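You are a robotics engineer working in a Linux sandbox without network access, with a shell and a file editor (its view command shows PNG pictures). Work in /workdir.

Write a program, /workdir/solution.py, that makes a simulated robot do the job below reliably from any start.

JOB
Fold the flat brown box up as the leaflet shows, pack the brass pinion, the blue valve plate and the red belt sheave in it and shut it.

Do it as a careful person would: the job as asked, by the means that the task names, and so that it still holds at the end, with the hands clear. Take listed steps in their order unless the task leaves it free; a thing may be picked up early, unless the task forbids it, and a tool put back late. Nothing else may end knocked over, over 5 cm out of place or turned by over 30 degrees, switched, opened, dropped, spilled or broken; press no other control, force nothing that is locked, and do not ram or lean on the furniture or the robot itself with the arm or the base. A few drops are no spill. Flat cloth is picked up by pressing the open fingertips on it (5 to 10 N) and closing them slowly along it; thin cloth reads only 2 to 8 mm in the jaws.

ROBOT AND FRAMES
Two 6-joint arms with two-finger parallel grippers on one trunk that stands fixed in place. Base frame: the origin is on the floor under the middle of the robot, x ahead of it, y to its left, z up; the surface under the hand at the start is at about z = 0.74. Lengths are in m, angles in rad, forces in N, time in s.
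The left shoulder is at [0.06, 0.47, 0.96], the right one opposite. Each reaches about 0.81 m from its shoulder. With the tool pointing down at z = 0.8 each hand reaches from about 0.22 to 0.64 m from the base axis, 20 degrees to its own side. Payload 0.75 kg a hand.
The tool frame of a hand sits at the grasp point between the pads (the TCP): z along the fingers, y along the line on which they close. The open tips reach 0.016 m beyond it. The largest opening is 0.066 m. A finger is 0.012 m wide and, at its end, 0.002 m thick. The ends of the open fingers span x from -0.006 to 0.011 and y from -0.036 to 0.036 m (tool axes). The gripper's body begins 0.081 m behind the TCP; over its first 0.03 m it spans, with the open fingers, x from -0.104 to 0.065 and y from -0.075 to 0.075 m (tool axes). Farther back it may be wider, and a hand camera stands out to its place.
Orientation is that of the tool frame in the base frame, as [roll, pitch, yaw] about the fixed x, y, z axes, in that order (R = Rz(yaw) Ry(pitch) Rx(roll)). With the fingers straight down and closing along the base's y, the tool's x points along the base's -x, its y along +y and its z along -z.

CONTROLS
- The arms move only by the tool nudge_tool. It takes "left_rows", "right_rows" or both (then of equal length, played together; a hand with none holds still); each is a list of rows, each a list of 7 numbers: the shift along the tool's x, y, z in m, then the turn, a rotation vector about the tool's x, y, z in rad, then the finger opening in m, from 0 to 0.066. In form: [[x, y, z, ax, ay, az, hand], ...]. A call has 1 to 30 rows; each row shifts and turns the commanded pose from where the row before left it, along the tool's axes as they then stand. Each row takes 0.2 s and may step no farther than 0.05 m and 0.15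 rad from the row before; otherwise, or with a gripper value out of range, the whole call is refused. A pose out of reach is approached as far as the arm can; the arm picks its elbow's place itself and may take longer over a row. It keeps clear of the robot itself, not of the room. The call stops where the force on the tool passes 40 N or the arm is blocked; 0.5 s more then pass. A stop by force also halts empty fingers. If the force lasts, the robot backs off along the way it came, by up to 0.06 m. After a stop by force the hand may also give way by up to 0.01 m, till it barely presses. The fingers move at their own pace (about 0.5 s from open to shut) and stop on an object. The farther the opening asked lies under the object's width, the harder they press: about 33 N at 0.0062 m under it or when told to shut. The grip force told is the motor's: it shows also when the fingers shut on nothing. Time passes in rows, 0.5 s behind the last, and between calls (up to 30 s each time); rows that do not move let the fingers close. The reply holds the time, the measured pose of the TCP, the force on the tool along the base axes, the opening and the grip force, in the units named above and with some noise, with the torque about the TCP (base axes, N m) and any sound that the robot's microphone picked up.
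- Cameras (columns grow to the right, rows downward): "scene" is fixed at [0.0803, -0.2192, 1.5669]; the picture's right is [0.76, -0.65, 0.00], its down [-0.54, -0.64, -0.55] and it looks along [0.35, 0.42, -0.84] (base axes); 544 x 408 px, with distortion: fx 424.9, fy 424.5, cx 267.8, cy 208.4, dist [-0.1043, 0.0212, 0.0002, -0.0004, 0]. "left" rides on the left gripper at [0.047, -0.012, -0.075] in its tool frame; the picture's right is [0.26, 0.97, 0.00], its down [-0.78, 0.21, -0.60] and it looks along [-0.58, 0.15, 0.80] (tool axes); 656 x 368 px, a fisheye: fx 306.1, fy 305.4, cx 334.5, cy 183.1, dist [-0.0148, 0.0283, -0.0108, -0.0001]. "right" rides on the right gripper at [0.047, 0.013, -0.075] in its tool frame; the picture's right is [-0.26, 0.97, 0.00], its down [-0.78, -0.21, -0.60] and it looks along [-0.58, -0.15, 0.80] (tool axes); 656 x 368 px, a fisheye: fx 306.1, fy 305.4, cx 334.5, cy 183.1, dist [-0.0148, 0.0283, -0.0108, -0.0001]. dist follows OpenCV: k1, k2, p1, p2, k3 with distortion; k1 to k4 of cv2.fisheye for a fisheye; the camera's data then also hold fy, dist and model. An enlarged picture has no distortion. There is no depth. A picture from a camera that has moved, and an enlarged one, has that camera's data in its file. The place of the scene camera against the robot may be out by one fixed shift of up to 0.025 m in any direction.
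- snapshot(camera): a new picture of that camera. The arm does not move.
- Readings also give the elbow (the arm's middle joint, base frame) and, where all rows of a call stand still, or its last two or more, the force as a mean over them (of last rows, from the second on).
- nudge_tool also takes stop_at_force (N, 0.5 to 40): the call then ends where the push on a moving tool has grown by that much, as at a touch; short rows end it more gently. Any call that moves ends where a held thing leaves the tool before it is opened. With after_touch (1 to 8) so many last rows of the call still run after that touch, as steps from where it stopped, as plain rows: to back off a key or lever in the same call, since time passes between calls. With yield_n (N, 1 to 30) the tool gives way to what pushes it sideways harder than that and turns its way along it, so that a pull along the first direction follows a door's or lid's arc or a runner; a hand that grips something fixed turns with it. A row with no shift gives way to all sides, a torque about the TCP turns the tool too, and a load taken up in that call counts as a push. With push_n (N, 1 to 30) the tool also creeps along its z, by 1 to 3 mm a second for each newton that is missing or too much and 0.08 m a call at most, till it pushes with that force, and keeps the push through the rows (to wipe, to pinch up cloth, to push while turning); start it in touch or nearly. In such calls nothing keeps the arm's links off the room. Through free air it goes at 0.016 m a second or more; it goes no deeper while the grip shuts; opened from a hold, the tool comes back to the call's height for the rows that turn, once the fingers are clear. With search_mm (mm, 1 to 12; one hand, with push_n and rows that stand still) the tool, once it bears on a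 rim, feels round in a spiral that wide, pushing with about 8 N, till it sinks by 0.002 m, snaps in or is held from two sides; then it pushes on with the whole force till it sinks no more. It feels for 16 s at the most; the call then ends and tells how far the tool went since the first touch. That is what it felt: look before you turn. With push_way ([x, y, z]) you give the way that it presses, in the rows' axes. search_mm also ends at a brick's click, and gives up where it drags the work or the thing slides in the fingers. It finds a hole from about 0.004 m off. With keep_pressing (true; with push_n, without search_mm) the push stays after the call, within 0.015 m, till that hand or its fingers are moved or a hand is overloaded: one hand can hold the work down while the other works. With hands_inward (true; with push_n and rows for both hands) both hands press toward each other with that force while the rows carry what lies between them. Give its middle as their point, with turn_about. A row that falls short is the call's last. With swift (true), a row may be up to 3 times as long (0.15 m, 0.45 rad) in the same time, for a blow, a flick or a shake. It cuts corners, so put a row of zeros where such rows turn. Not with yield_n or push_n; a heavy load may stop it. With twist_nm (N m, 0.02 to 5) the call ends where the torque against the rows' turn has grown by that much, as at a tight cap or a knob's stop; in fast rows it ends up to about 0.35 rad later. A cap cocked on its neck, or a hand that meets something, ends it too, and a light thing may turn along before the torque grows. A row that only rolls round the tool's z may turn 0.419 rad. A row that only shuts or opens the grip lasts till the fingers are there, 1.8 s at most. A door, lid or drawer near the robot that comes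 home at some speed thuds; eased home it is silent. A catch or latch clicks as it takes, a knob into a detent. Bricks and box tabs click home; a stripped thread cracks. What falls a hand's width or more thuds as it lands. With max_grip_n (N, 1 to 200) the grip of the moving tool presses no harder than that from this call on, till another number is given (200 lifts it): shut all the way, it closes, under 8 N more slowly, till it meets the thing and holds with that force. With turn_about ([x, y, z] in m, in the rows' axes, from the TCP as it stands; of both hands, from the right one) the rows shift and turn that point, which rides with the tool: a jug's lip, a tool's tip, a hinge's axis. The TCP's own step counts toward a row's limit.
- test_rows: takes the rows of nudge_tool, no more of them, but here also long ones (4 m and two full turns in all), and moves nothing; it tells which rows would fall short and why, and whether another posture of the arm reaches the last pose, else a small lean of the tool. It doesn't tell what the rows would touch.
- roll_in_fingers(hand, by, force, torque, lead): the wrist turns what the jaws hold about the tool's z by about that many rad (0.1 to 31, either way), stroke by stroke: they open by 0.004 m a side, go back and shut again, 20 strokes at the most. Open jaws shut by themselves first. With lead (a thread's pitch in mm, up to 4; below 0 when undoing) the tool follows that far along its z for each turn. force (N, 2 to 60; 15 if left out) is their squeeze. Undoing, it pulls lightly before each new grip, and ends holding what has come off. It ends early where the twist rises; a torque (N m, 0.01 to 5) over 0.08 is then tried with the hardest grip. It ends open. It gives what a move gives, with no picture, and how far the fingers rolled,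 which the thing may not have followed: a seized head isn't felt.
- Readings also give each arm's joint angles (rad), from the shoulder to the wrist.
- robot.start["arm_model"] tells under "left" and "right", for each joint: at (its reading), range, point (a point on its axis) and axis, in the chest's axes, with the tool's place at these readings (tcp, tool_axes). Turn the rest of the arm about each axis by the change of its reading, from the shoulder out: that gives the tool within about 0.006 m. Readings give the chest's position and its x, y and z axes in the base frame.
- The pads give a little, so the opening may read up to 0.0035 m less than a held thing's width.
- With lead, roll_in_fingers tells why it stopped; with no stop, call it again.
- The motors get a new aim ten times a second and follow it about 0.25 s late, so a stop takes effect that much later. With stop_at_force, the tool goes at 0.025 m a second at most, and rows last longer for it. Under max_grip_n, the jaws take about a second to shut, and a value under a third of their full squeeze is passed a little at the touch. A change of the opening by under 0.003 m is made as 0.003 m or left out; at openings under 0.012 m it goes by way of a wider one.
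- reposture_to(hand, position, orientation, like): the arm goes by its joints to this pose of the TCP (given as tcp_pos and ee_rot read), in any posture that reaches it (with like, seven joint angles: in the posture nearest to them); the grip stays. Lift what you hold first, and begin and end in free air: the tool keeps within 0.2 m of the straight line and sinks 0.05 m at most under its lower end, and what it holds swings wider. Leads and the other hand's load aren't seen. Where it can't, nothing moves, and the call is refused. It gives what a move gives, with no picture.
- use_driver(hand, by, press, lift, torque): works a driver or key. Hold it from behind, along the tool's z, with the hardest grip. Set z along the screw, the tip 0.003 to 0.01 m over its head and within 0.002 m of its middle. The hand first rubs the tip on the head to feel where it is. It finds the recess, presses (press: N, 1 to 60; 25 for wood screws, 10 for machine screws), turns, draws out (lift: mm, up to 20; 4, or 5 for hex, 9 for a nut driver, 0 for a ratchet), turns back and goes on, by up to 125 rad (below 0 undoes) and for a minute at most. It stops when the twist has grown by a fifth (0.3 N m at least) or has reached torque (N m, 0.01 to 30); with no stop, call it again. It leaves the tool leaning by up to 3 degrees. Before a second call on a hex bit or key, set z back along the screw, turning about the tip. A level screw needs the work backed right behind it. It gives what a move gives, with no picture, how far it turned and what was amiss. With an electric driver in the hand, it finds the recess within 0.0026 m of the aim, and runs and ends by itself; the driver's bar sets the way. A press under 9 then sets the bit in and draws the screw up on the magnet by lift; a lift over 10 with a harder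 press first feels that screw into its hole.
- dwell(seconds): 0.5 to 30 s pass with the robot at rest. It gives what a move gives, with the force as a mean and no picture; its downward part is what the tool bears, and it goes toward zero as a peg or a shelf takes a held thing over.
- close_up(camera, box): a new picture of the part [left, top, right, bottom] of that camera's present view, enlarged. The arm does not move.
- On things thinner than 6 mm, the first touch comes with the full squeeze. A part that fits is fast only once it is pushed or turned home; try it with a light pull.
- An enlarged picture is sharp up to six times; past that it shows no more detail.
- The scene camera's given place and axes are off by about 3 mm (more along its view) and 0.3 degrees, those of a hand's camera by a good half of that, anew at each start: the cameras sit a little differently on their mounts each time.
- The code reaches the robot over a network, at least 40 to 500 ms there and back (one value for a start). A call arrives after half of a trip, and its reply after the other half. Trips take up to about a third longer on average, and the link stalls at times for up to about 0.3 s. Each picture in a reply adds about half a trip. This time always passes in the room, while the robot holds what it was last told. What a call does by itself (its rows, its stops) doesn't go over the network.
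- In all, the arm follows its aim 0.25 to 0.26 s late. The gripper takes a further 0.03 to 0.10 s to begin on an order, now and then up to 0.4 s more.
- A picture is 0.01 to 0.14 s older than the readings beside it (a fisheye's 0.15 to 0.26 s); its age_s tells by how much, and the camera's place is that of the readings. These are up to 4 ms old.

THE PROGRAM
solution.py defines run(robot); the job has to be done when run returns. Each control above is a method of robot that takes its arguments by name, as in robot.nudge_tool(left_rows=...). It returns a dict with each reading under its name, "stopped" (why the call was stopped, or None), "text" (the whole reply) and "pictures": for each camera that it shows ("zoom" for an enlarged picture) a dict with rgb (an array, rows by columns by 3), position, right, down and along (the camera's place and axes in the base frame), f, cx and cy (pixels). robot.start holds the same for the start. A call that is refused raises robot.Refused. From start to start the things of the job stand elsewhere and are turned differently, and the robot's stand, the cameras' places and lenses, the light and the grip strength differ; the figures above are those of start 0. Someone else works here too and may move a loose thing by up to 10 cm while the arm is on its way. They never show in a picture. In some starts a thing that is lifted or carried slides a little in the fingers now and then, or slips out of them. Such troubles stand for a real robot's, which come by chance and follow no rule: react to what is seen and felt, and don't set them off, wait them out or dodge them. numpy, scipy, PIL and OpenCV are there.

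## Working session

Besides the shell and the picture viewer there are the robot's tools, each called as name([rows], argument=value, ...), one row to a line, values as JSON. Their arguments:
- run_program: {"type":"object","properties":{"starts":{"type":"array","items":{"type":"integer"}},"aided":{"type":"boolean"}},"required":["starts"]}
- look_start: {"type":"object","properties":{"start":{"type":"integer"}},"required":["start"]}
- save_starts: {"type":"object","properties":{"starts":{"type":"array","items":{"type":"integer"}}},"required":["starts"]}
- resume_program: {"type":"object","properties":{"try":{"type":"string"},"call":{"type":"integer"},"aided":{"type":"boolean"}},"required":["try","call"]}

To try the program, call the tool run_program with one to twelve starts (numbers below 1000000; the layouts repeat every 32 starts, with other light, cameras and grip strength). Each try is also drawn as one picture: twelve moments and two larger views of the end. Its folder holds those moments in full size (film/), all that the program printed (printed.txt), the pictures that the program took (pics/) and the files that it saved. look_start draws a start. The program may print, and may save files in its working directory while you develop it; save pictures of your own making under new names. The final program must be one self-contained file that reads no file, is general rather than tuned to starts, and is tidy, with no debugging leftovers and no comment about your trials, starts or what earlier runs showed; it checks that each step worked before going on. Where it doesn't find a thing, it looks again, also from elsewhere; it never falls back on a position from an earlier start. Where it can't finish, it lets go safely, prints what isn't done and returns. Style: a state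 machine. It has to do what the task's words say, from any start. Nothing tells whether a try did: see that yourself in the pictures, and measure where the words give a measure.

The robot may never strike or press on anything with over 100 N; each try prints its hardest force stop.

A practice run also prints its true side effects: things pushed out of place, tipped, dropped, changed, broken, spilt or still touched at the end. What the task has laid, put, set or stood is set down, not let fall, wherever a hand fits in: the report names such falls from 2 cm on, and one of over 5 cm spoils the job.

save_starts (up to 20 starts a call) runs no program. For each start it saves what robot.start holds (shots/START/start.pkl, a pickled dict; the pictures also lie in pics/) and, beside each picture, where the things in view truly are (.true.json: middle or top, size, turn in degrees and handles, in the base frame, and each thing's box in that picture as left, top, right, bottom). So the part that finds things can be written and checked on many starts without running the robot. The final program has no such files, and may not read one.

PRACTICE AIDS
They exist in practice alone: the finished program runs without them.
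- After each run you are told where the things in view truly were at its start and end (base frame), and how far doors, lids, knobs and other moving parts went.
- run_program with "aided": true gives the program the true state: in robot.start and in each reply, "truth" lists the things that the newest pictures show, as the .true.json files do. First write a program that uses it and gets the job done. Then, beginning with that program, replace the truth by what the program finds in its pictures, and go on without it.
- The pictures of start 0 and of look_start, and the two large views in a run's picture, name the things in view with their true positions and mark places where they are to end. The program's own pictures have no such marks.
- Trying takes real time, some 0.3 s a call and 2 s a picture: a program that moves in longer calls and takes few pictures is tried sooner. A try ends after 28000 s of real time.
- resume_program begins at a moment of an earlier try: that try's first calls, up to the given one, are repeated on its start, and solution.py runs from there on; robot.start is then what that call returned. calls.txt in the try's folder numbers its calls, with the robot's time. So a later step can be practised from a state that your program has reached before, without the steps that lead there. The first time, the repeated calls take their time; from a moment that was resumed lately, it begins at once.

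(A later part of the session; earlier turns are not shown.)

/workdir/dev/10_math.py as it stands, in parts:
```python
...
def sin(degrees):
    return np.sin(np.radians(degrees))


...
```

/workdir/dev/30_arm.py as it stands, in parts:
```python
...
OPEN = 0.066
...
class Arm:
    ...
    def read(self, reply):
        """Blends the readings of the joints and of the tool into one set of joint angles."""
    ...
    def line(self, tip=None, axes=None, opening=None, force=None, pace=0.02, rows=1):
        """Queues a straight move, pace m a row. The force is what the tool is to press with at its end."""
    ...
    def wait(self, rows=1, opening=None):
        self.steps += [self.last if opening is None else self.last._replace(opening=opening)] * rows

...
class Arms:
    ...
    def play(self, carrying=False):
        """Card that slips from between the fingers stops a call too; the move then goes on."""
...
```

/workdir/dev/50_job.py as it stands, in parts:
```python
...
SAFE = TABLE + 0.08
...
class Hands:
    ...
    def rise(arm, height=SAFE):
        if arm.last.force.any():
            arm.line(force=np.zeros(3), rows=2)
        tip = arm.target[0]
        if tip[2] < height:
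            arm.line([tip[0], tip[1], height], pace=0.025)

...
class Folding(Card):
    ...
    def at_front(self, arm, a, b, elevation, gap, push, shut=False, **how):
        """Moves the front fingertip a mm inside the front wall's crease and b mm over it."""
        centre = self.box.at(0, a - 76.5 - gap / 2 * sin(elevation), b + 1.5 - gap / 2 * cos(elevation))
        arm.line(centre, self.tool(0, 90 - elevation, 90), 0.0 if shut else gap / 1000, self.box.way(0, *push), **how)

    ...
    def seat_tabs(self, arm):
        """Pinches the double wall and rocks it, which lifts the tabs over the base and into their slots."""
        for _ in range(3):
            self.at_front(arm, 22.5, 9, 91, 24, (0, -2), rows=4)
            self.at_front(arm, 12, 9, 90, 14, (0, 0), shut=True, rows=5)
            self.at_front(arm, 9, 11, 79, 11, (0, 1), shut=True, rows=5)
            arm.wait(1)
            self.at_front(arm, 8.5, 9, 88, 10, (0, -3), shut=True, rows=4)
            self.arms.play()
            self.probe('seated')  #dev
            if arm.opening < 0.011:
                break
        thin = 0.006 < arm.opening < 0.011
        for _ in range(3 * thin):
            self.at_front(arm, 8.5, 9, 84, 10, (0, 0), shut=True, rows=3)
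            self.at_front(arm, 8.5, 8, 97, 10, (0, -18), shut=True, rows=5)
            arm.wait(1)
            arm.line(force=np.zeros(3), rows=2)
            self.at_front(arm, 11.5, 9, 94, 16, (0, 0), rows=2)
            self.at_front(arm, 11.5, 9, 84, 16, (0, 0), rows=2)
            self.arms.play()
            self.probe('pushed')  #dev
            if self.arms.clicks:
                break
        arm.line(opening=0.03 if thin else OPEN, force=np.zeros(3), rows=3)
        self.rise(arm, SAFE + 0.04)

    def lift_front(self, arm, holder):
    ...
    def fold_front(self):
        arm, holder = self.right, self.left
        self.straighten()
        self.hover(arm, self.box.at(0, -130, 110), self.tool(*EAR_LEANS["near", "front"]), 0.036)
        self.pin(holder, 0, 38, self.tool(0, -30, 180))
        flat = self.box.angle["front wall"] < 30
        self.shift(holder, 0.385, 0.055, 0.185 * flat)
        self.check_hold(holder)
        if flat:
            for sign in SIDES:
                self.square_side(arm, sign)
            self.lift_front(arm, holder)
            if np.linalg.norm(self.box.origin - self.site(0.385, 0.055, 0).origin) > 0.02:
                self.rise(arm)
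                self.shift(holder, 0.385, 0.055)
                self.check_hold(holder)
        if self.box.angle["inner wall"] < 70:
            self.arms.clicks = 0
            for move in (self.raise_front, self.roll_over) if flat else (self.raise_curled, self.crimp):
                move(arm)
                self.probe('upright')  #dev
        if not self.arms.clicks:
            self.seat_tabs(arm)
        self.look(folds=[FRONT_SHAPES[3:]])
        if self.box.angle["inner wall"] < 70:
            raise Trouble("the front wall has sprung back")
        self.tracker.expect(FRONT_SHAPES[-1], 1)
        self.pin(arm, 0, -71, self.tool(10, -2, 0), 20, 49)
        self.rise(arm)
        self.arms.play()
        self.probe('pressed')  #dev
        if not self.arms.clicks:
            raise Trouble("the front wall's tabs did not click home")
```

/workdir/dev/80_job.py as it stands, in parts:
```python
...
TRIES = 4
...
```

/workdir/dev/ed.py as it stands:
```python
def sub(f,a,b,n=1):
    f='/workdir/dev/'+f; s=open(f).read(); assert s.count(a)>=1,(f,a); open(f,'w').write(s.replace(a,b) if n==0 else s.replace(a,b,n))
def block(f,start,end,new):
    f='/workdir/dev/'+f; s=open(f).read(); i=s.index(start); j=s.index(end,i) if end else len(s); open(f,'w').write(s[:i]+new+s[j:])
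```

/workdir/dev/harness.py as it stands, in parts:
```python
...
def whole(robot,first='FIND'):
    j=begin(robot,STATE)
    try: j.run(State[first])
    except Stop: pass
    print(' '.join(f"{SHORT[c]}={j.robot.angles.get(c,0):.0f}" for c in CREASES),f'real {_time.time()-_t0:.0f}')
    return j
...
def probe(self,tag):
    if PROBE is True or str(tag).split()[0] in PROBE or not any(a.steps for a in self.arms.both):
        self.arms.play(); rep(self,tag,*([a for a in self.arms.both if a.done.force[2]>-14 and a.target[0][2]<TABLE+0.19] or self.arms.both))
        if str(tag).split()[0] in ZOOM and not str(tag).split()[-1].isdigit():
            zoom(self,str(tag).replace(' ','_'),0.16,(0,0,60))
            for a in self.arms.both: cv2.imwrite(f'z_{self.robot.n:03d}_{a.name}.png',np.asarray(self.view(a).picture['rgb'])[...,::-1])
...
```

```bash
cd /workdir; cut -c1-170 $(ls -d runs/* | tail -1)/log.txt
```

```text
## call 224 FRONT_WALL real 1
look 229 [404, 81, 124] m0.00 t=436 d[-3  1]0 @[0.394, 0.057]3
   upright fS=90 nS=90 fFE=92 nFE=92 fBE=95 nBE=90 FW=91 WT=32 IW=72 @=[0.393, 0.059]3 | r [-2 -68 44] e[-2 2 -3] F[3 -4 1] g28.7
   cr 0x fFE=90 nFE=90 FW=88 WT=51 IW=109 | r [-1 -71 37] e[-1 0 1] F[-1 -10 17] g15.2
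   cr 55x  | l [2 42 5] e[4 3 0] F[3 -1 27] g0.0 | r [0 -71 37] e[0 0 2] F[1 -11 25] g15.2
   cr 60x FW=90 WT=56 | l [2 42 5] e[4 3 0] F[3 0 28] g0.0 | r [-1 -69 37] e[-1 2 3] F[-5 -16 22] g14.6
   cr 65x WT=65 | l [2 42 5] e[4 3 0] F[3 -1 29] g0.0 | r [-1 -70 36] e[-1 2 3] F[-4 -15 21] g13.6
   cr 70x WT=68 | l [2 42 5] e[4 3 0] F[3 1 28] g0.0 | r [-1 -70 35] e[-1 2 2] F[-5 -16 22] g12.4
   cr 75x  | l [2 42 5] e[4 3 0] F[2 -1 29] g0.0 | r [0 -70 34] e[0 2 2] F[-7 -17 23] g11.0
   upright  | l [2 42 5] e[4 3 0] F[2 -1 29] g0.0 | r [0 -70 34] e[0 2 2] F[-7 -17 23] g11.0
   seated WT=60 IW=119 | r [-8 -71  5] e[-8 2 -5] F[-11 -12  3] g8.2
   pushed WT=55 IW=116 | r [-6 -68  6] e[-6 5 -3] F[8 13 -5] g16.3
   pushed IW=118 | r [-4 -69  7] e[-4 4 -3] F[8 12 -5] g14.6
   pushed IW=116 | r [-4 -68  6] e[-4 5 -3] F[8 13 -4] g16.2
look 245 [400, 89, 152] m0.01 t=475 d[-3  1]-0 @[0.394, 0.06]4 WT=37/43 IW=72/46(3)
!! Trying to roll the front wall over the ears: the front wall has sprung back
look 250 [493, 466, 524] m0.00 t=485 d[-3  1]-0 @[0.394, 0.06]4 WT=37/51(3) IW=72/56(3)
!! Not done: roll the front wall over the ears, raise the back wall, pack the three parts, fold the lid's far wing, fold the lid's near wing, fold the lid's flap, shut th
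!! fS=91 nS=90 fFE=89 nFE=89 fBE=95 nBE=90 FW=52 WT=37 IW=72 BW=0 L=-0 fW=0 nW=0 FL=0 real 74
```

```bash
cd /workdir; python3 - <<'E'
exec(open('dev/ed.py').read())
F='50_job.py'
block(F,'        self.at_front(arm, 15, 39, 55, 21','    def seat_tabs','''        self.at_front(arm, 15, 40, 45, 23, (2, -3), rows=3)
        self.at_front(arm, 13, 40, 45, 20, (11, -13), shut=True, rows=4)
        self.probe('cr 0x')  #dev
        for elevation in range(50, 96, 5):
            gap = np.interp(elevation, (45, 60, 85), (20, 15, 9))
            self.at_front(arm, gap * sin(elevation) - 1.5, 48 - 0.18 * elevation, elevation, gap, (9, -20), shut=True)
            self.probe(f'cr {elevation}x')  #dev

''')
E
sed -i 's/if a.done.force\[2\]>-14 and/if a.done.force[2]>-24.5 and/' dev/harness.py
dev/mk runs/116_start26/state_224_FRONT_WALL.pkl <<'E'
PROBE=['ro','cr','under','upright','kinked','lifted']; TRIES=1; STOP='BACK_WALL'
def run(robot): whole(robot,'FRONT_WALL')
E
```

```text
(no output)
```

resume_program(try="116_start26", call=224, aided=true)

```text
start 26: the program ran to its end; ended at 478 s after 25 calls; force stops 1, the hardest at 40 N; side effects: none; picture: runs/120_start26/film.png
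truly, at the start (base frame, m): flat brown box middle [0.334, 0.156, 0.741], turned 81.0 degrees; brass pinion middle [0.397, -0.048, 0.749], turned 127.0 degrees; flat brown box inside top [0.332, 0.156, 0.743], turned 81.0 degrees; blue valve plate middle [0.575, 0.262, 0.749], turned -134.0 degrees; red belt sheave middle [0.518, 0.022, 0.749], turned -82.0 degrees; flat brown box right side middle [0.352, 0.269, 0.741], turned to 0.0 degrees (shut 90.0, open 0.0); flat brown box right front ear middle [0.453, 0.252, 0.741], turned to -0.0 degrees (shut 90.0, open 0.0); leaflet middle [0.568, 0.545, 0.873], turned -47.0 degrees; flat brown box right back ear middle [0.255, 0.285, 0.741], turned to 0.0 degrees (shut 90.0, open 0.0); flat brown box left side middle [0.315, 0.043, 0.741], turned to 0.0 degrees (shut 90.0, open 0.0); flat brown box left back ear middle [0.218, 0.06, 0.741], turned to 0.0 degrees (shut 90.0, open 0.0); flat brown box left front ear middle [0.416, 0.027, 0.741], turned to -0.0 degrees (shut 90.0, open 0.0); flat brown box front wall middle [0.432, 0.14, 0.741], turned to -0.0 degrees (shut 90.0, open 0.0); flat brown box wall top middle [0.457, 0.136, 0.741], turned to -0.0 degrees (shut 90.0, open 0.0); flat brown box inner wall middle [0.482, 0.131, 0.741], turned to -0.0 degrees (shut 90.0, open 0.0); flat brown box back wall middle [0.236, 0.172, 0.741], turned to -0.0 degrees (shut 90.0, open 0.0)
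truly, at the end (base frame, m): flat brown box middle [0.396, 0.048, 0.742], turned 3.0 degrees; brass pinion middle [0.602, -0.095, 0.749], turned 110.0 degrees; flat brown box inside top [0.396, 0.049, 0.743], turned 3.0 degrees; blue valve plate middle [0.637, -0.175, 0.749], turned 26.0 degrees; red belt sheave middle [0.578, -0.233, 0.749], turned -105.0 degrees; flat brown box lid flap middle [0.381, 0.33, 0.742], turned to 0.7 degrees (shut 90.0, open 0.0); flat brown box lid middle [0.386, 0.241, 0.742], turned to -0.4 degrees (shut 90.0, open 0.0); flat brown box wall top middle [0.402, -0.056, 0.781], turned to 38.8 degrees (shut 90.0, open 0.0); flat brown box inner wall middle [0.401, -0.035, 0.79], turned to 72.2 degrees (shut 90.0, open 0.0); flat brown box left lid wing middle [0.282, 0.238, 0.742], turned to 0.1 degrees (shut 90.0, open 0.0); flat brown box right lid wing middle [0.49, 0.249, 0.742], turned to 0.0 degrees (shut 90.0, open 0.0); flat brown box front wall middle [0.401, -0.043, 0.759], turned to 52.4 degrees (shut 90.0, open 0.0); flat brown box left front ear middle [0.338, -0.029, 0.764], turned to 88.9 degrees (shut 90.0, open 0.0); flat brown box back wall middle [0.391, 0.147, 0.742], turned to 0.3 degrees (shut 90.0, open 0.0); flat brown box right front ear middle [0.463, -0.022, 0.764], turned to 89.2 degrees (shut 90.0, open 0.0); flat brown box left back ear middle [0.326, 0.117, 0.764], turned to 90.1 degrees (shut 90.0, open 0.0)
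truly, parts that move: flat brown box right side turns from 90 (shut) to 0 (open) degrees: 0 at the start, 0 to 90.6 on the way, 90.5 at the end; flat brown box right front ear turns from 90 (shut) to 0 (open) degrees: -0 at the start, -0 to 93.1 on the way, 89.2 at the end; flat brown box right back ear turns from 90 (shut) to 0 (open) degrees: 0 at the start, 0 to 94.7 on the way, 94.6 at the end; flat brown box left side turns from 90 (shut) to 0 (open) degrees: 0 at the start, 0 to 90.2 on the way, 90.1 at the end; flat brown box left back ear turns from 90 (shut) to 0 (open) degrees: 0 at the start, 0 to 90.2 on the way, 90.1 at the end; flat brown box left front ear turns from 90 (shut) to 0 (open) degrees: -0 at the start, -0 to 93.1 on the way, 88.9 at the end; flat brown box front wall turns from 90 (shut) to 0 (open) degrees: -0 at the start, -0 to 90.7 on the way, 52.4 at the end; flat brown box wall top turns from 90 (shut) to 0 (open) degrees: -0 at the start, -0 to 70.2 on the way, 38.8 at the end
Trying to roll the front wall over the ears: a move was cut short: stopped in row 13 (left hand): the force on the tool passed its limit at 40 N (the readings are from af
Not done: roll the front wall over the ears, raise the back wall, pack the three parts, fold the lid's far wing, fold the lid's near wing, fold the lid's flap, shut the l
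fS=90 nS=90 fFE=89 nFE=89 fBE=95 nBE=90 FW=52 WT=39 IW=72 BW=0 L=-0 fW=0 nW=0 FL=1 real 64
```

```bash
cd /workdir; cut -c1-170 $(ls -d runs/* | tail -1)/log.txt
```

```text
## call 224 FRONT_WALL real 1
look 229 [403, 86, 124] m0.00 t=436 d[-3  0]0 @[0.394, 0.058]3
   upright fS=90 nS=90 fFE=93 nFE=93 fBE=95 nBE=90 FW=91 WT=32 IW=72 @=[0.394, 0.059]3 | r [-2 -69 46] e[-2 1 -1] F[2 -4 2] g29.0
   cr 0x fFE=90 nFE=90 FW=88 WT=56 IW=100 | r [-1 -71 34] e[-1 -1 0] F[3 -11 17] g20.3
   cr 50x WT=66 IW=106 | r [-1 -70 33] e[-1 1 -1] F[-1 -9 19] g18.8
   cr 55x FW=90 WT=70 | r [-1 -70 33] e[-1 1 -2] F[1 -9 14] g17.2
   cr 60x  | r [-1 -71 33] e[-1 1 -2] F[-1 -10 18] g15.4
   cr 65x  | r [-1 -71 32] e[-1 1 -2] F[-1 -10 18] g13.8
   cr 70x  | r [-1 -71 31] e[-1 1 -3] F[-2 -11 18] g12.5
   cr 75x  | r [-1 -72 31] e[-1 1 -4] F[-1 -11 17] g11.3
   cr 80x  | r [-1 -72 30] e[-1 1 -4] F[-3 -13 18] g10.2
   cr 85x WT=68 IW=112 | r [-1 -72 30] e[-1 1 -4] F[-3 -14 18] g8.8
   cr 90x  | r [-1 -72 29] e[-1 1 -4] F[-4 -15 16] g8.2
   cr 95x  | r [-1 -73 29] e[-1 1 -4] F[-7 -18 19] g8.6
   upright  | r [-1 -73 29] e[-1 1 -4] F[-7 -18 19] g8.6
   seated WT=61 IW=118 | r [-5 -71  8] e[-5 2 -3] F[-10 -11  5] g8.2
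!! Trying to roll the front wall over the ears: a move was cut short: stopped in row 13 (left hand): the force on the tool passed its limit at 40 N (the readings are from
look 249 [489, 485, 526] m0.03 t=477 d[-3  0]0 @[0.396, 0.048]3 WT=39/53(3) IW=72/55(3)
!! Not done: roll the front wall over the ears, raise the back wall, pack the three parts, fold the lid's far wing, fold the lid's near wing, fold the lid's flap, shut th
!! fS=90 nS=90 fFE=89 nFE=89 fBE=95 nBE=90 FW=52 WT=39 IW=72 BW=0 L=-0 fW=0 nW=0 FL=1 real 64
```

```bash
cd /workdir; python3 - <<'E'
exec(open('dev/ed.py').read())
F='50_job.py'
block(F,'        self.at_front(arm, 15, 40, 45, 23','    def seat_tabs','''        def pinch(elevation, push, rows):
            gap = np.interp(elevation, (35, 60), (24, 15))
            self.at_front(arm, gap * sin(elevation) - 1.5, 39, elevation, gap, push, shut=True, rows=rows)
            self.probe(f'cr {elevation}x')  #dev

        self.at_front(arm, 15, 41, 38, 27, (2, -3), rows=3)
        for _ in range(3):
            pinch(38, (14, -12), 4)
            pinch(46, (12, -26), 3)
            pinch(60, (12, -26), 3)
            self.arms.play()
            if self.arms.clicks:
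                break
        arm.line(force=np.zeros(3), rows=2)
        self.at_front(arm, 20, 30, 80, 24, (0, 0), rows=3)

''')
s=open('dev/'+F).read().replace('0.385, 0.055','0.385, 0.04'); open('dev/'+F,'w').write(s)
E
dev/mk runs/116_start26/state_224_FRONT_WALL.pkl <<'E'
PROBE=['ro','cr','under','upright','kinked','lifted']; TRIES=1; STOP='BACK_WALL'
def run(robot): whole(robot,'FRONT_WALL')
E
```

```text
(no output)
```

resume_program(try="116_start26", call=224, aided=true)

```text
start 26: the program ran to its end; ended at 497 s after 31 calls; force stops 0; side effects: none; picture: runs/121_start26/film.png
truly, at the start (base frame, m): flat brown box middle [0.334, 0.156, 0.741], turned 81.0 degrees; brass pinion middle [0.397, -0.048, 0.749], turned 127.0 degrees; flat brown box inside top [0.332, 0.156, 0.743], turned 81.0 degrees; blue valve plate middle [0.575, 0.262, 0.749], turned -134.0 degrees; red belt sheave middle [0.518, 0.022, 0.749], turned -82.0 degrees; flat brown box right side middle [0.352, 0.269, 0.741], turned to 0.0 degrees (shut 90.0, open 0.0); flat brown box right front ear middle [0.453, 0.252, 0.741], turned to -0.0 degrees (shut 90.0, open 0.0); leaflet middle [0.568, 0.545, 0.873], turned -47.0 degrees; flat brown box right back ear middle [0.255, 0.285, 0.741], turned to 0.0 degrees (shut 90.0, open 0.0); flat brown box left side middle [0.315, 0.043, 0.741], turned to 0.0 degrees (shut 90.0, open 0.0); flat brown box left back ear middle [0.218, 0.06, 0.741], turned to 0.0 degrees (shut 90.0, open 0.0); flat brown box left front ear middle [0.416, 0.027, 0.741], turned to -0.0 degrees (shut 90.0, open 0.0); flat brown box front wall middle [0.432, 0.14, 0.741], turned to -0.0 degrees (shut 90.0, open 0.0); flat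 brown box wall top middle [0.457, 0.136, 0.741], turned to -0.0 degrees (shut 90.0, open 0.0); flat brown box inner wall middle [0.482, 0.131, 0.741], turned to -0.0 degrees (shut 90.0, open 0.0); flat brown box back wall middle [0.236, 0.172, 0.741], turned to -0.0 degrees (shut 90.0, open 0.0)
truly, at the end (base frame, m): flat brown box middle [0.393, 0.043, 0.742], turned 4.0 degrees; brass pinion middle [0.602, -0.095, 0.749], turned 110.0 degrees; flat brown box inside top [0.393, 0.045, 0.743], turned 4.0 degrees; blue valve plate middle [0.637, -0.175, 0.749], turned 26.0 degrees; red belt sheave middle [0.578, -0.233, 0.749], turned -105.0 degrees; flat brown box lid flap middle [0.374, 0.325, 0.742], turned to 0.0 degrees (shut 90.0, open 0.0); flat brown box lid middle [0.38, 0.236, 0.742], turned to 0.0 degrees (shut 90.0, open 0.0); flat brown box wall top middle [0.4, -0.061, 0.781], turned to 39.8 degrees (shut 90.0, open 0.0); flat brown box inner wall middle [0.398, -0.039, 0.79], turned to 72.2 degrees (shut 90.0, open 0.0); flat brown box right lid wing middle [0.484, 0.246, 0.742], turned to 0.1 degrees (shut 90.0, open 0.0); flat brown box left lid wing middle [0.276, 0.232, 0.742], turned to 0.1 degrees (shut 90.0, open 0.0); flat brown box front wall middle [0.399, -0.047, 0.759], turned to 52.3 degrees (shut 90.0, open 0.0); flat brown box left front ear middle [0.335, -0.035, 0.764], turned to 89.0 degrees (shut 90.0, open 0.0); flat brown box right front ear middle [0.46, -0.026, 0.764], turned to 89.3 degrees (shut 90.0, open 0.0); flat brown box back wall middle [0.386, 0.142, 0.742], turned to -0.0 degrees (shut 90.0, open 0.0); flat brown box right back ear middle [0.454, 0.118, 0.764], turned to 94.7 degrees (shut 90.0, open 0.0)
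truly, parts that move: flat brown box right side turns from 90 (shut) to 0 (open) degrees: 0 at the start, 0 to 90.6 on the way, 90.3 at the end; flat brown box right front ear turns from 90 (shut) to 0 (open) degrees: -0 at the start, -0 to 93.3 on the way, 89.3 at the end; flat brown box right back ear turns from 90 (shut) to 0 (open) degrees: 0 at the start, 0 to 94.7 on the way, 94.7 at the end; flat brown box left side turns from 90 (shut) to 0 (open) degrees: 0 at the start, 0 to 90.2 on the way, 89.8 at the end; flat brown box left back ear turns from 90 (shut) to 0 (open) degrees: 0 at the start, 0 to 90.2 on the way, 90.2 at the end; flat brown box left front ear turns from 90 (shut) to 0 (open) degrees: -0 at the start, -0 to 93.4 on the way, 89 at the end; flat brown box front wall turns from 90 (shut) to 0 (open) degrees: -0 at the start, -0 to 90.7 on the way, 52.3 at the end; flat brown box wall top turns from 90 (shut) to 0 (open) degrees: -0 at the start, -0 to 79.3 on the way, 39.8 at the end
Trying to roll the front wall over the ears: the front wall has sprung back
Not done: roll the front wall over the ears, raise the back wall, pack the three parts, fold the lid's far wing, fold the lid's near wing, fold the lid's flap, shut the l
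fS=90 nS=90 fFE=89 nFE=89 fBE=95 nBE=90 FW=52 WT=40 IW=72 BW=-0 L=0 fW=0 nW=0 FL=0 real 94
```

```bash
cd /workdir; cut -c1-170 $(ls -d runs/* | tail -1)/log.txt
```

```text
## call 224 FRONT_WALL real 0
   drag l -25 F[ 4. -1. 27.] z0
look 230 [374, 84, 151] m0.01 t=438 d[-2  0]-0 @[0.392, 0.044]4
   upright fS=90 nS=90 fFE=93 nFE=93 fBE=95 nBE=90 FW=91 WT=32 IW=72 @=[0.392, 0.044]4 | r [-2 -69 45] e[-2 1 -2] F[2 -5 2] g28.8
   cr 38x fFE=89 nFE=89 FW=87 WT=50 IW=100 | r [0 -72 36] e[0 -1 4] F[-1 -19 20] g21.8
   cr 46x WT=72 IW=93 | l [0 41 5] e[5 7 0] F[2 4 32] g0.0 | r [0 -71 34] e[0 -1 0] F[0 -11 18] g19.4
   cr 60x FW=89 WT=79 IW=88 | l [0 41 5] e[5 7 0] F[1 2 30] g0.0 | r [0 -72 35] e[0 0 -2] F[-1 -13 22] g14.5
   cr 38x WT=19 IW=113 | r [1 -71 39] e[1 0 8] F[-1 -19 23] g19.2
   cr 46x WT=45 | l [0 41 5] e[5 7 0] F[2 3 29] g0.0 | r [0 -72 37] e[0 -1 4] F[-4 -17 25] g17.5
   cr 60x WT=73 IW=98 | l [0 41 5] e[5 7 0] F[2 4 30] g0.0 | r [0 -72 36] e[0 0 -1] F[0 -13 23] g14.5
   cr 38x FW=91 WT=16 IW=115 | r [1 -71 40] e[1 0 8] F[-3 -21 25] g18.6
   cr 46x WT=37 | l [1 41 5] e[5 7 0] F[2 4 30] g0.0 | r [1 -71 38] e[1 0 5] F[-3 -17 25] g17.2
   cr 60x FW=89 WT=72 IW=100 | l [0 41 5] e[5 7 0] F[1 3 31] g0.0 | r [1 -71 36] e[1 0 -1] F[0 -13 22] g14.3
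   upright FW=85 WT=49 IW=93 | r [2 -69 31] e[2 0 2] F[-9 -10  4] g23.3
   seated FW=90 WT=64 IW=116 | r [3 -73 14] e[3 0 3] F[-8 -10 10] g8.3
   pushed WT=60 IW=112 | r [0 -71  9] e[0 2 0] F[5 7 -4] g14.6
   pushed IW=110 | r [-1 -70  7] e[-1 3 -2] F[9 11 -4] g16.2
   pushed IW=113 | r [-1 -71  7] e[-1 2 -3] F[9 9 -4] g14.6
look 250 [396, 82, 145] m0.00 t=486 d[-4  1]-0 @[0.393, 0.044]4 WT=40/44 IW=72/44(3)
!! Trying to roll the front wall over the ears: the front wall has sprung back
look 255 [479, 469, 527] m0.00 t=496 d[-4  0]-0 @[0.393, 0.043]4 WT=40/55(3) IW=72/54(3)
!! Not done: roll the front wall over the ears, raise the back wall, pack the three parts, fold the lid's far wing, fold the lid's near wing, fold the lid's flap, shut th
!! fS=90 nS=90 fFE=89 nFE=89 fBE=95 nBE=90 FW=52 WT=40 IW=72 BW=-0 L=0 fW=0 nW=0 FL=0 real 94
```

```bash
cd /workdir; python3 - <<'E'
exec(open('dev/ed.py').read())
F='50_job.py'
block(F,'        def pinch(elevation, push, rows):','    def seat_tabs','''        self.at_front(arm, 15, 41, 40, 26, (2, -3), rows=3)
        self.at_front(arm, 13, 40, 40, 22, (12, -12), shut=True, rows=4)
        for elevation in np.linspace(47, 100, 9):
            gap = np.interp(elevation, (40, 60, 85), (22, 15, 9))
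            self.at_front(arm, gap * sin(elevation) - 1.5, 48 - 0.2 * elevation, elevation, gap, (7, -20), True, pace=0.03)
        arm.wait(2)
        self.arms.play()
        self.probe('crimped')  #dev
        arm.line(force=np.zeros(3), rows=2)

''')
sub(F,'''        if not self.arms.clicks:
            self.seat_tabs(arm)
''','''        if not self.arms.clicks:
            self.seat_tabs(arm)
        arm.line(opening=0.03 if arm.opening < 0.018 else OPEN, force=np.zeros(3), rows=3)
        self.rise(arm, SAFE + 0.04)
''')
sub(F,'''        arm.line(opening=0.03 if thin else OPEN, force=np.zeros(3), rows=3)
        self.rise(arm, SAFE + 0.04)
''','')
E
dev/mk runs/116_start26/state_224_FRONT_WALL.pkl <<'E'
PROBE=['ro','cr','under','upright','kinked','lifted']; TRIES=1; STOP='BACK_WALL'
def run(robot): whole(robot,'FRONT_WALL')
E
```

```text
(no output)
```

resume_program(try="116_start26", call=224, aided=true)

```text
start 26: the program ran to its end; ended at 486 s after 23 calls; force stops 0; side effects: none; picture: runs/122_start26/film.png
truly, at the start (base frame, m): flat brown box middle [0.334, 0.156, 0.741], turned 81.0 degrees; brass pinion middle [0.397, -0.048, 0.749], turned 127.0 degrees; flat brown box inside top [0.332, 0.156, 0.743], turned 81.0 degrees; blue valve plate middle [0.575, 0.262, 0.749], turned -134.0 degrees; red belt sheave middle [0.518, 0.022, 0.749], turned -82.0 degrees; flat brown box right side middle [0.352, 0.269, 0.741], turned to 0.0 degrees (shut 90.0, open 0.0); flat brown box right front ear middle [0.453, 0.252, 0.741], turned to -0.0 degrees (shut 90.0, open 0.0); leaflet middle [0.568, 0.545, 0.873], turned -47.0 degrees; flat brown box right back ear middle [0.255, 0.285, 0.741], turned to 0.0 degrees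 (shut 90.0, open 0.0); flat brown box left side middle [0.315, 0.043, 0.741], turned to 0.0 degrees (shut 90.0, open 0.0); flat brown box left back ear middle [0.218, 0.06, 0.741], turned to 0.0 degrees (shut 90.0, open 0.0); flat brown box left front ear middle [0.416, 0.027, 0.741], turned to -0.0 degrees (shut 90.0, open 0.0); flat brown box front wall middle [0.432, 0.14, 0.741], turned to -0.0 degrees (shut 90.0, open 0.0); flat brown box wall top middle [0.457, 0.136, 0.741], turned to -0.0 degrees (shut 90.0, open 0.0); flat brown box inner wall middle [0.482, 0.131, 0.741], turned to -0.0 degrees (shut 90.0, open 0.0); flat brown box back wall middle [0.236, 0.172, 0.741], turned to -0.0 degrees (shut 90.0, open 0.0)
truly, at the end (base frame, m): flat brown box middle [0.392, 0.043, 0.742], turned 4.0 degrees; brass pinion middle [0.602, -0.095, 0.749], turned 110.0 degrees; flat brown box inside top [0.392, 0.044, 0.743], turned 4.0 degrees; blue valve plate middle [0.637, -0.175, 0.749], turned 26.0 degrees; red belt sheave middle [0.578, -0.233, 0.749], turned -105.0 degrees; flat brown box lid flap middle [0.373, 0.325, 0.742], turned to 0.0 degrees (shut 90.0, open 0.0); flat brown box lid middle [0.379, 0.235, 0.742], turned to -0.0 degrees (shut 90.0, open 0.0); flat brown box wall top middle [0.399, -0.061, 0.781], turned to 37.1 degrees (shut 90.0, open 0.0); flat brown box inner wall middle [0.398, -0.04, 0.791], turned to 72.2 degrees (shut 90.0, open 0.0); flat brown box right lid wing middle [0.483, 0.245, 0.742], turned to 0.1 degrees (shut 90.0, open 0.0); flat brown box left lid wing middle [0.275, 0.231, 0.742], turned to 0.1 degrees (shut 90.0, open 0.0); flat brown box front wall middle [0.398, -0.048, 0.759], turned to 52.3 degrees (shut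 90.0, open 0.0); flat brown box left front ear middle [0.334, -0.035, 0.764], turned to 89.0 degrees (shut 90.0, open 0.0); flat brown box right front ear middle [0.46, -0.027, 0.764], turned to 89.4 degrees (shut 90.0, open 0.0); flat brown box back wall middle [0.386, 0.142, 0.742], turned to 0.0 degrees (shut 90.0, open 0.0); flat brown box right back ear middle [0.453, 0.118, 0.764], turned to 94.7 degrees (shut 90.0, open 0.0)
truly, parts that move: flat brown box right side turns from 90 (shut) to 0 (open) degrees: 0 at the start, 0 to 90.6 on the way, 90.4 at the end; flat brown box right front ear turns from 90 (shut) to 0 (open) degrees: -0 at the start, -0 to 93.8 on the way, 89.4 at the end; flat brown box right back ear turns from 90 (shut) to 0 (open) degrees: 0 at the start, 0 to 94.7 on the way, 94.7 at the end; flat brown box left side turns from 90 (shut) to 0 (open) degrees: 0 at the start, 0 to 90.2 on the way, 89.9 at the end; flat brown box left back ear turns from 90 (shut) to 0 (open) degrees: 0 at the start, 0 to 90.2 on the way, 90.2 at the end; flat brown box left front ear turns from 90 (shut) to 0 (open) degrees: -0 at the start, -0 to 93.8 on the way, 89 at the end; flat brown box front wall turns from 90 (shut) to 0 (open) degrees: -0 at the start, -0 to 90.7 on the way, 52.3 at the end; flat brown box wall top turns from 90 (shut) to 0 (open) degrees: -0 at the start, -0 to 67.7 on the way, 37.1 at the end
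Trying to roll the front wall over the ears: the front wall has sprung back
Not done: roll the front wall over the ears, raise the back wall, pack the three parts, fold the lid's far wing, fold the lid's near wing, fold the lid's flap, shut the l
fS=90 nS=90 fFE=89 nFE=89 fBE=95 nBE=90 FW=52 WT=37 IW=72 BW=0 L=-0 fW=0 nW=0 FL=0 real 81
```

```bash
cd /workdir; cut -c1-170 $(ls -d runs/* | tail -1)/log.txt
```

```text
## call 224 FRONT_WALL real 0
   drag l -25 F[ 4. -1. 27.] z0
look 230 [377, 84, 150] m0.01 t=438 d[-2  1]-0 @[0.392, 0.044]4
   upright fS=90 nS=90 fFE=94 nFE=94 fBE=95 nBE=90 FW=91 WT=32 IW=72 @=[0.393, 0.044]4 | r [-3 -69 46] e[-3 1 -1] F[2 -6 3] g28.7
   crimped fFE=90 nFE=90 WT=68 IW=112 | r [-1 -74 32] e[-1 0 1] F[-1 -11 24] g9.6
   upright WT=66 IW=114 @=[0.393, 0.045]4T1 | r [-1 -73 34] e[-1 1 4] F[-14 -18 -4] g9.4
   seated WT=61 IW=118 | r [4 -73 15] e[4 0 5] F[-6 -8 7] g8.2
   pushed FW=89 WT=57 IW=112 | r [1 -70 11] e[1 3 2] F[8 10 0] g16.2
   pushed  | r [-1 -70 10] e[-1 3 0] F[8 11 -4] g16.7
   pushed  | r [-1 -71 10] e[-1 2 0] F[9 12 -4] g17.4
look 242 [396, 85, 150] m0.00 t=476 d[-2  0]-0 @[0.392, 0.044]4 WT=37/43 IW=72/46(3)
!! Trying to roll the front wall over the ears: the front wall has sprung back
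look 247 [487, 482, 527] m0.00 t=486 d[-3 -1]-0 @[0.392, 0.043]4 WT=37/52(3) IW=72/54(3)
!! Not done: roll the front wall over the ears, raise the back wall, pack the three parts, fold the lid's far wing, fold the lid's near wing, fold the lid's flap, shut th
!! fS=90 nS=90 fFE=89 nFE=89 fBE=95 nBE=90 FW=52 WT=37 IW=72 BW=0 L=-0 fW=0 nW=0 FL=0 real 81
```

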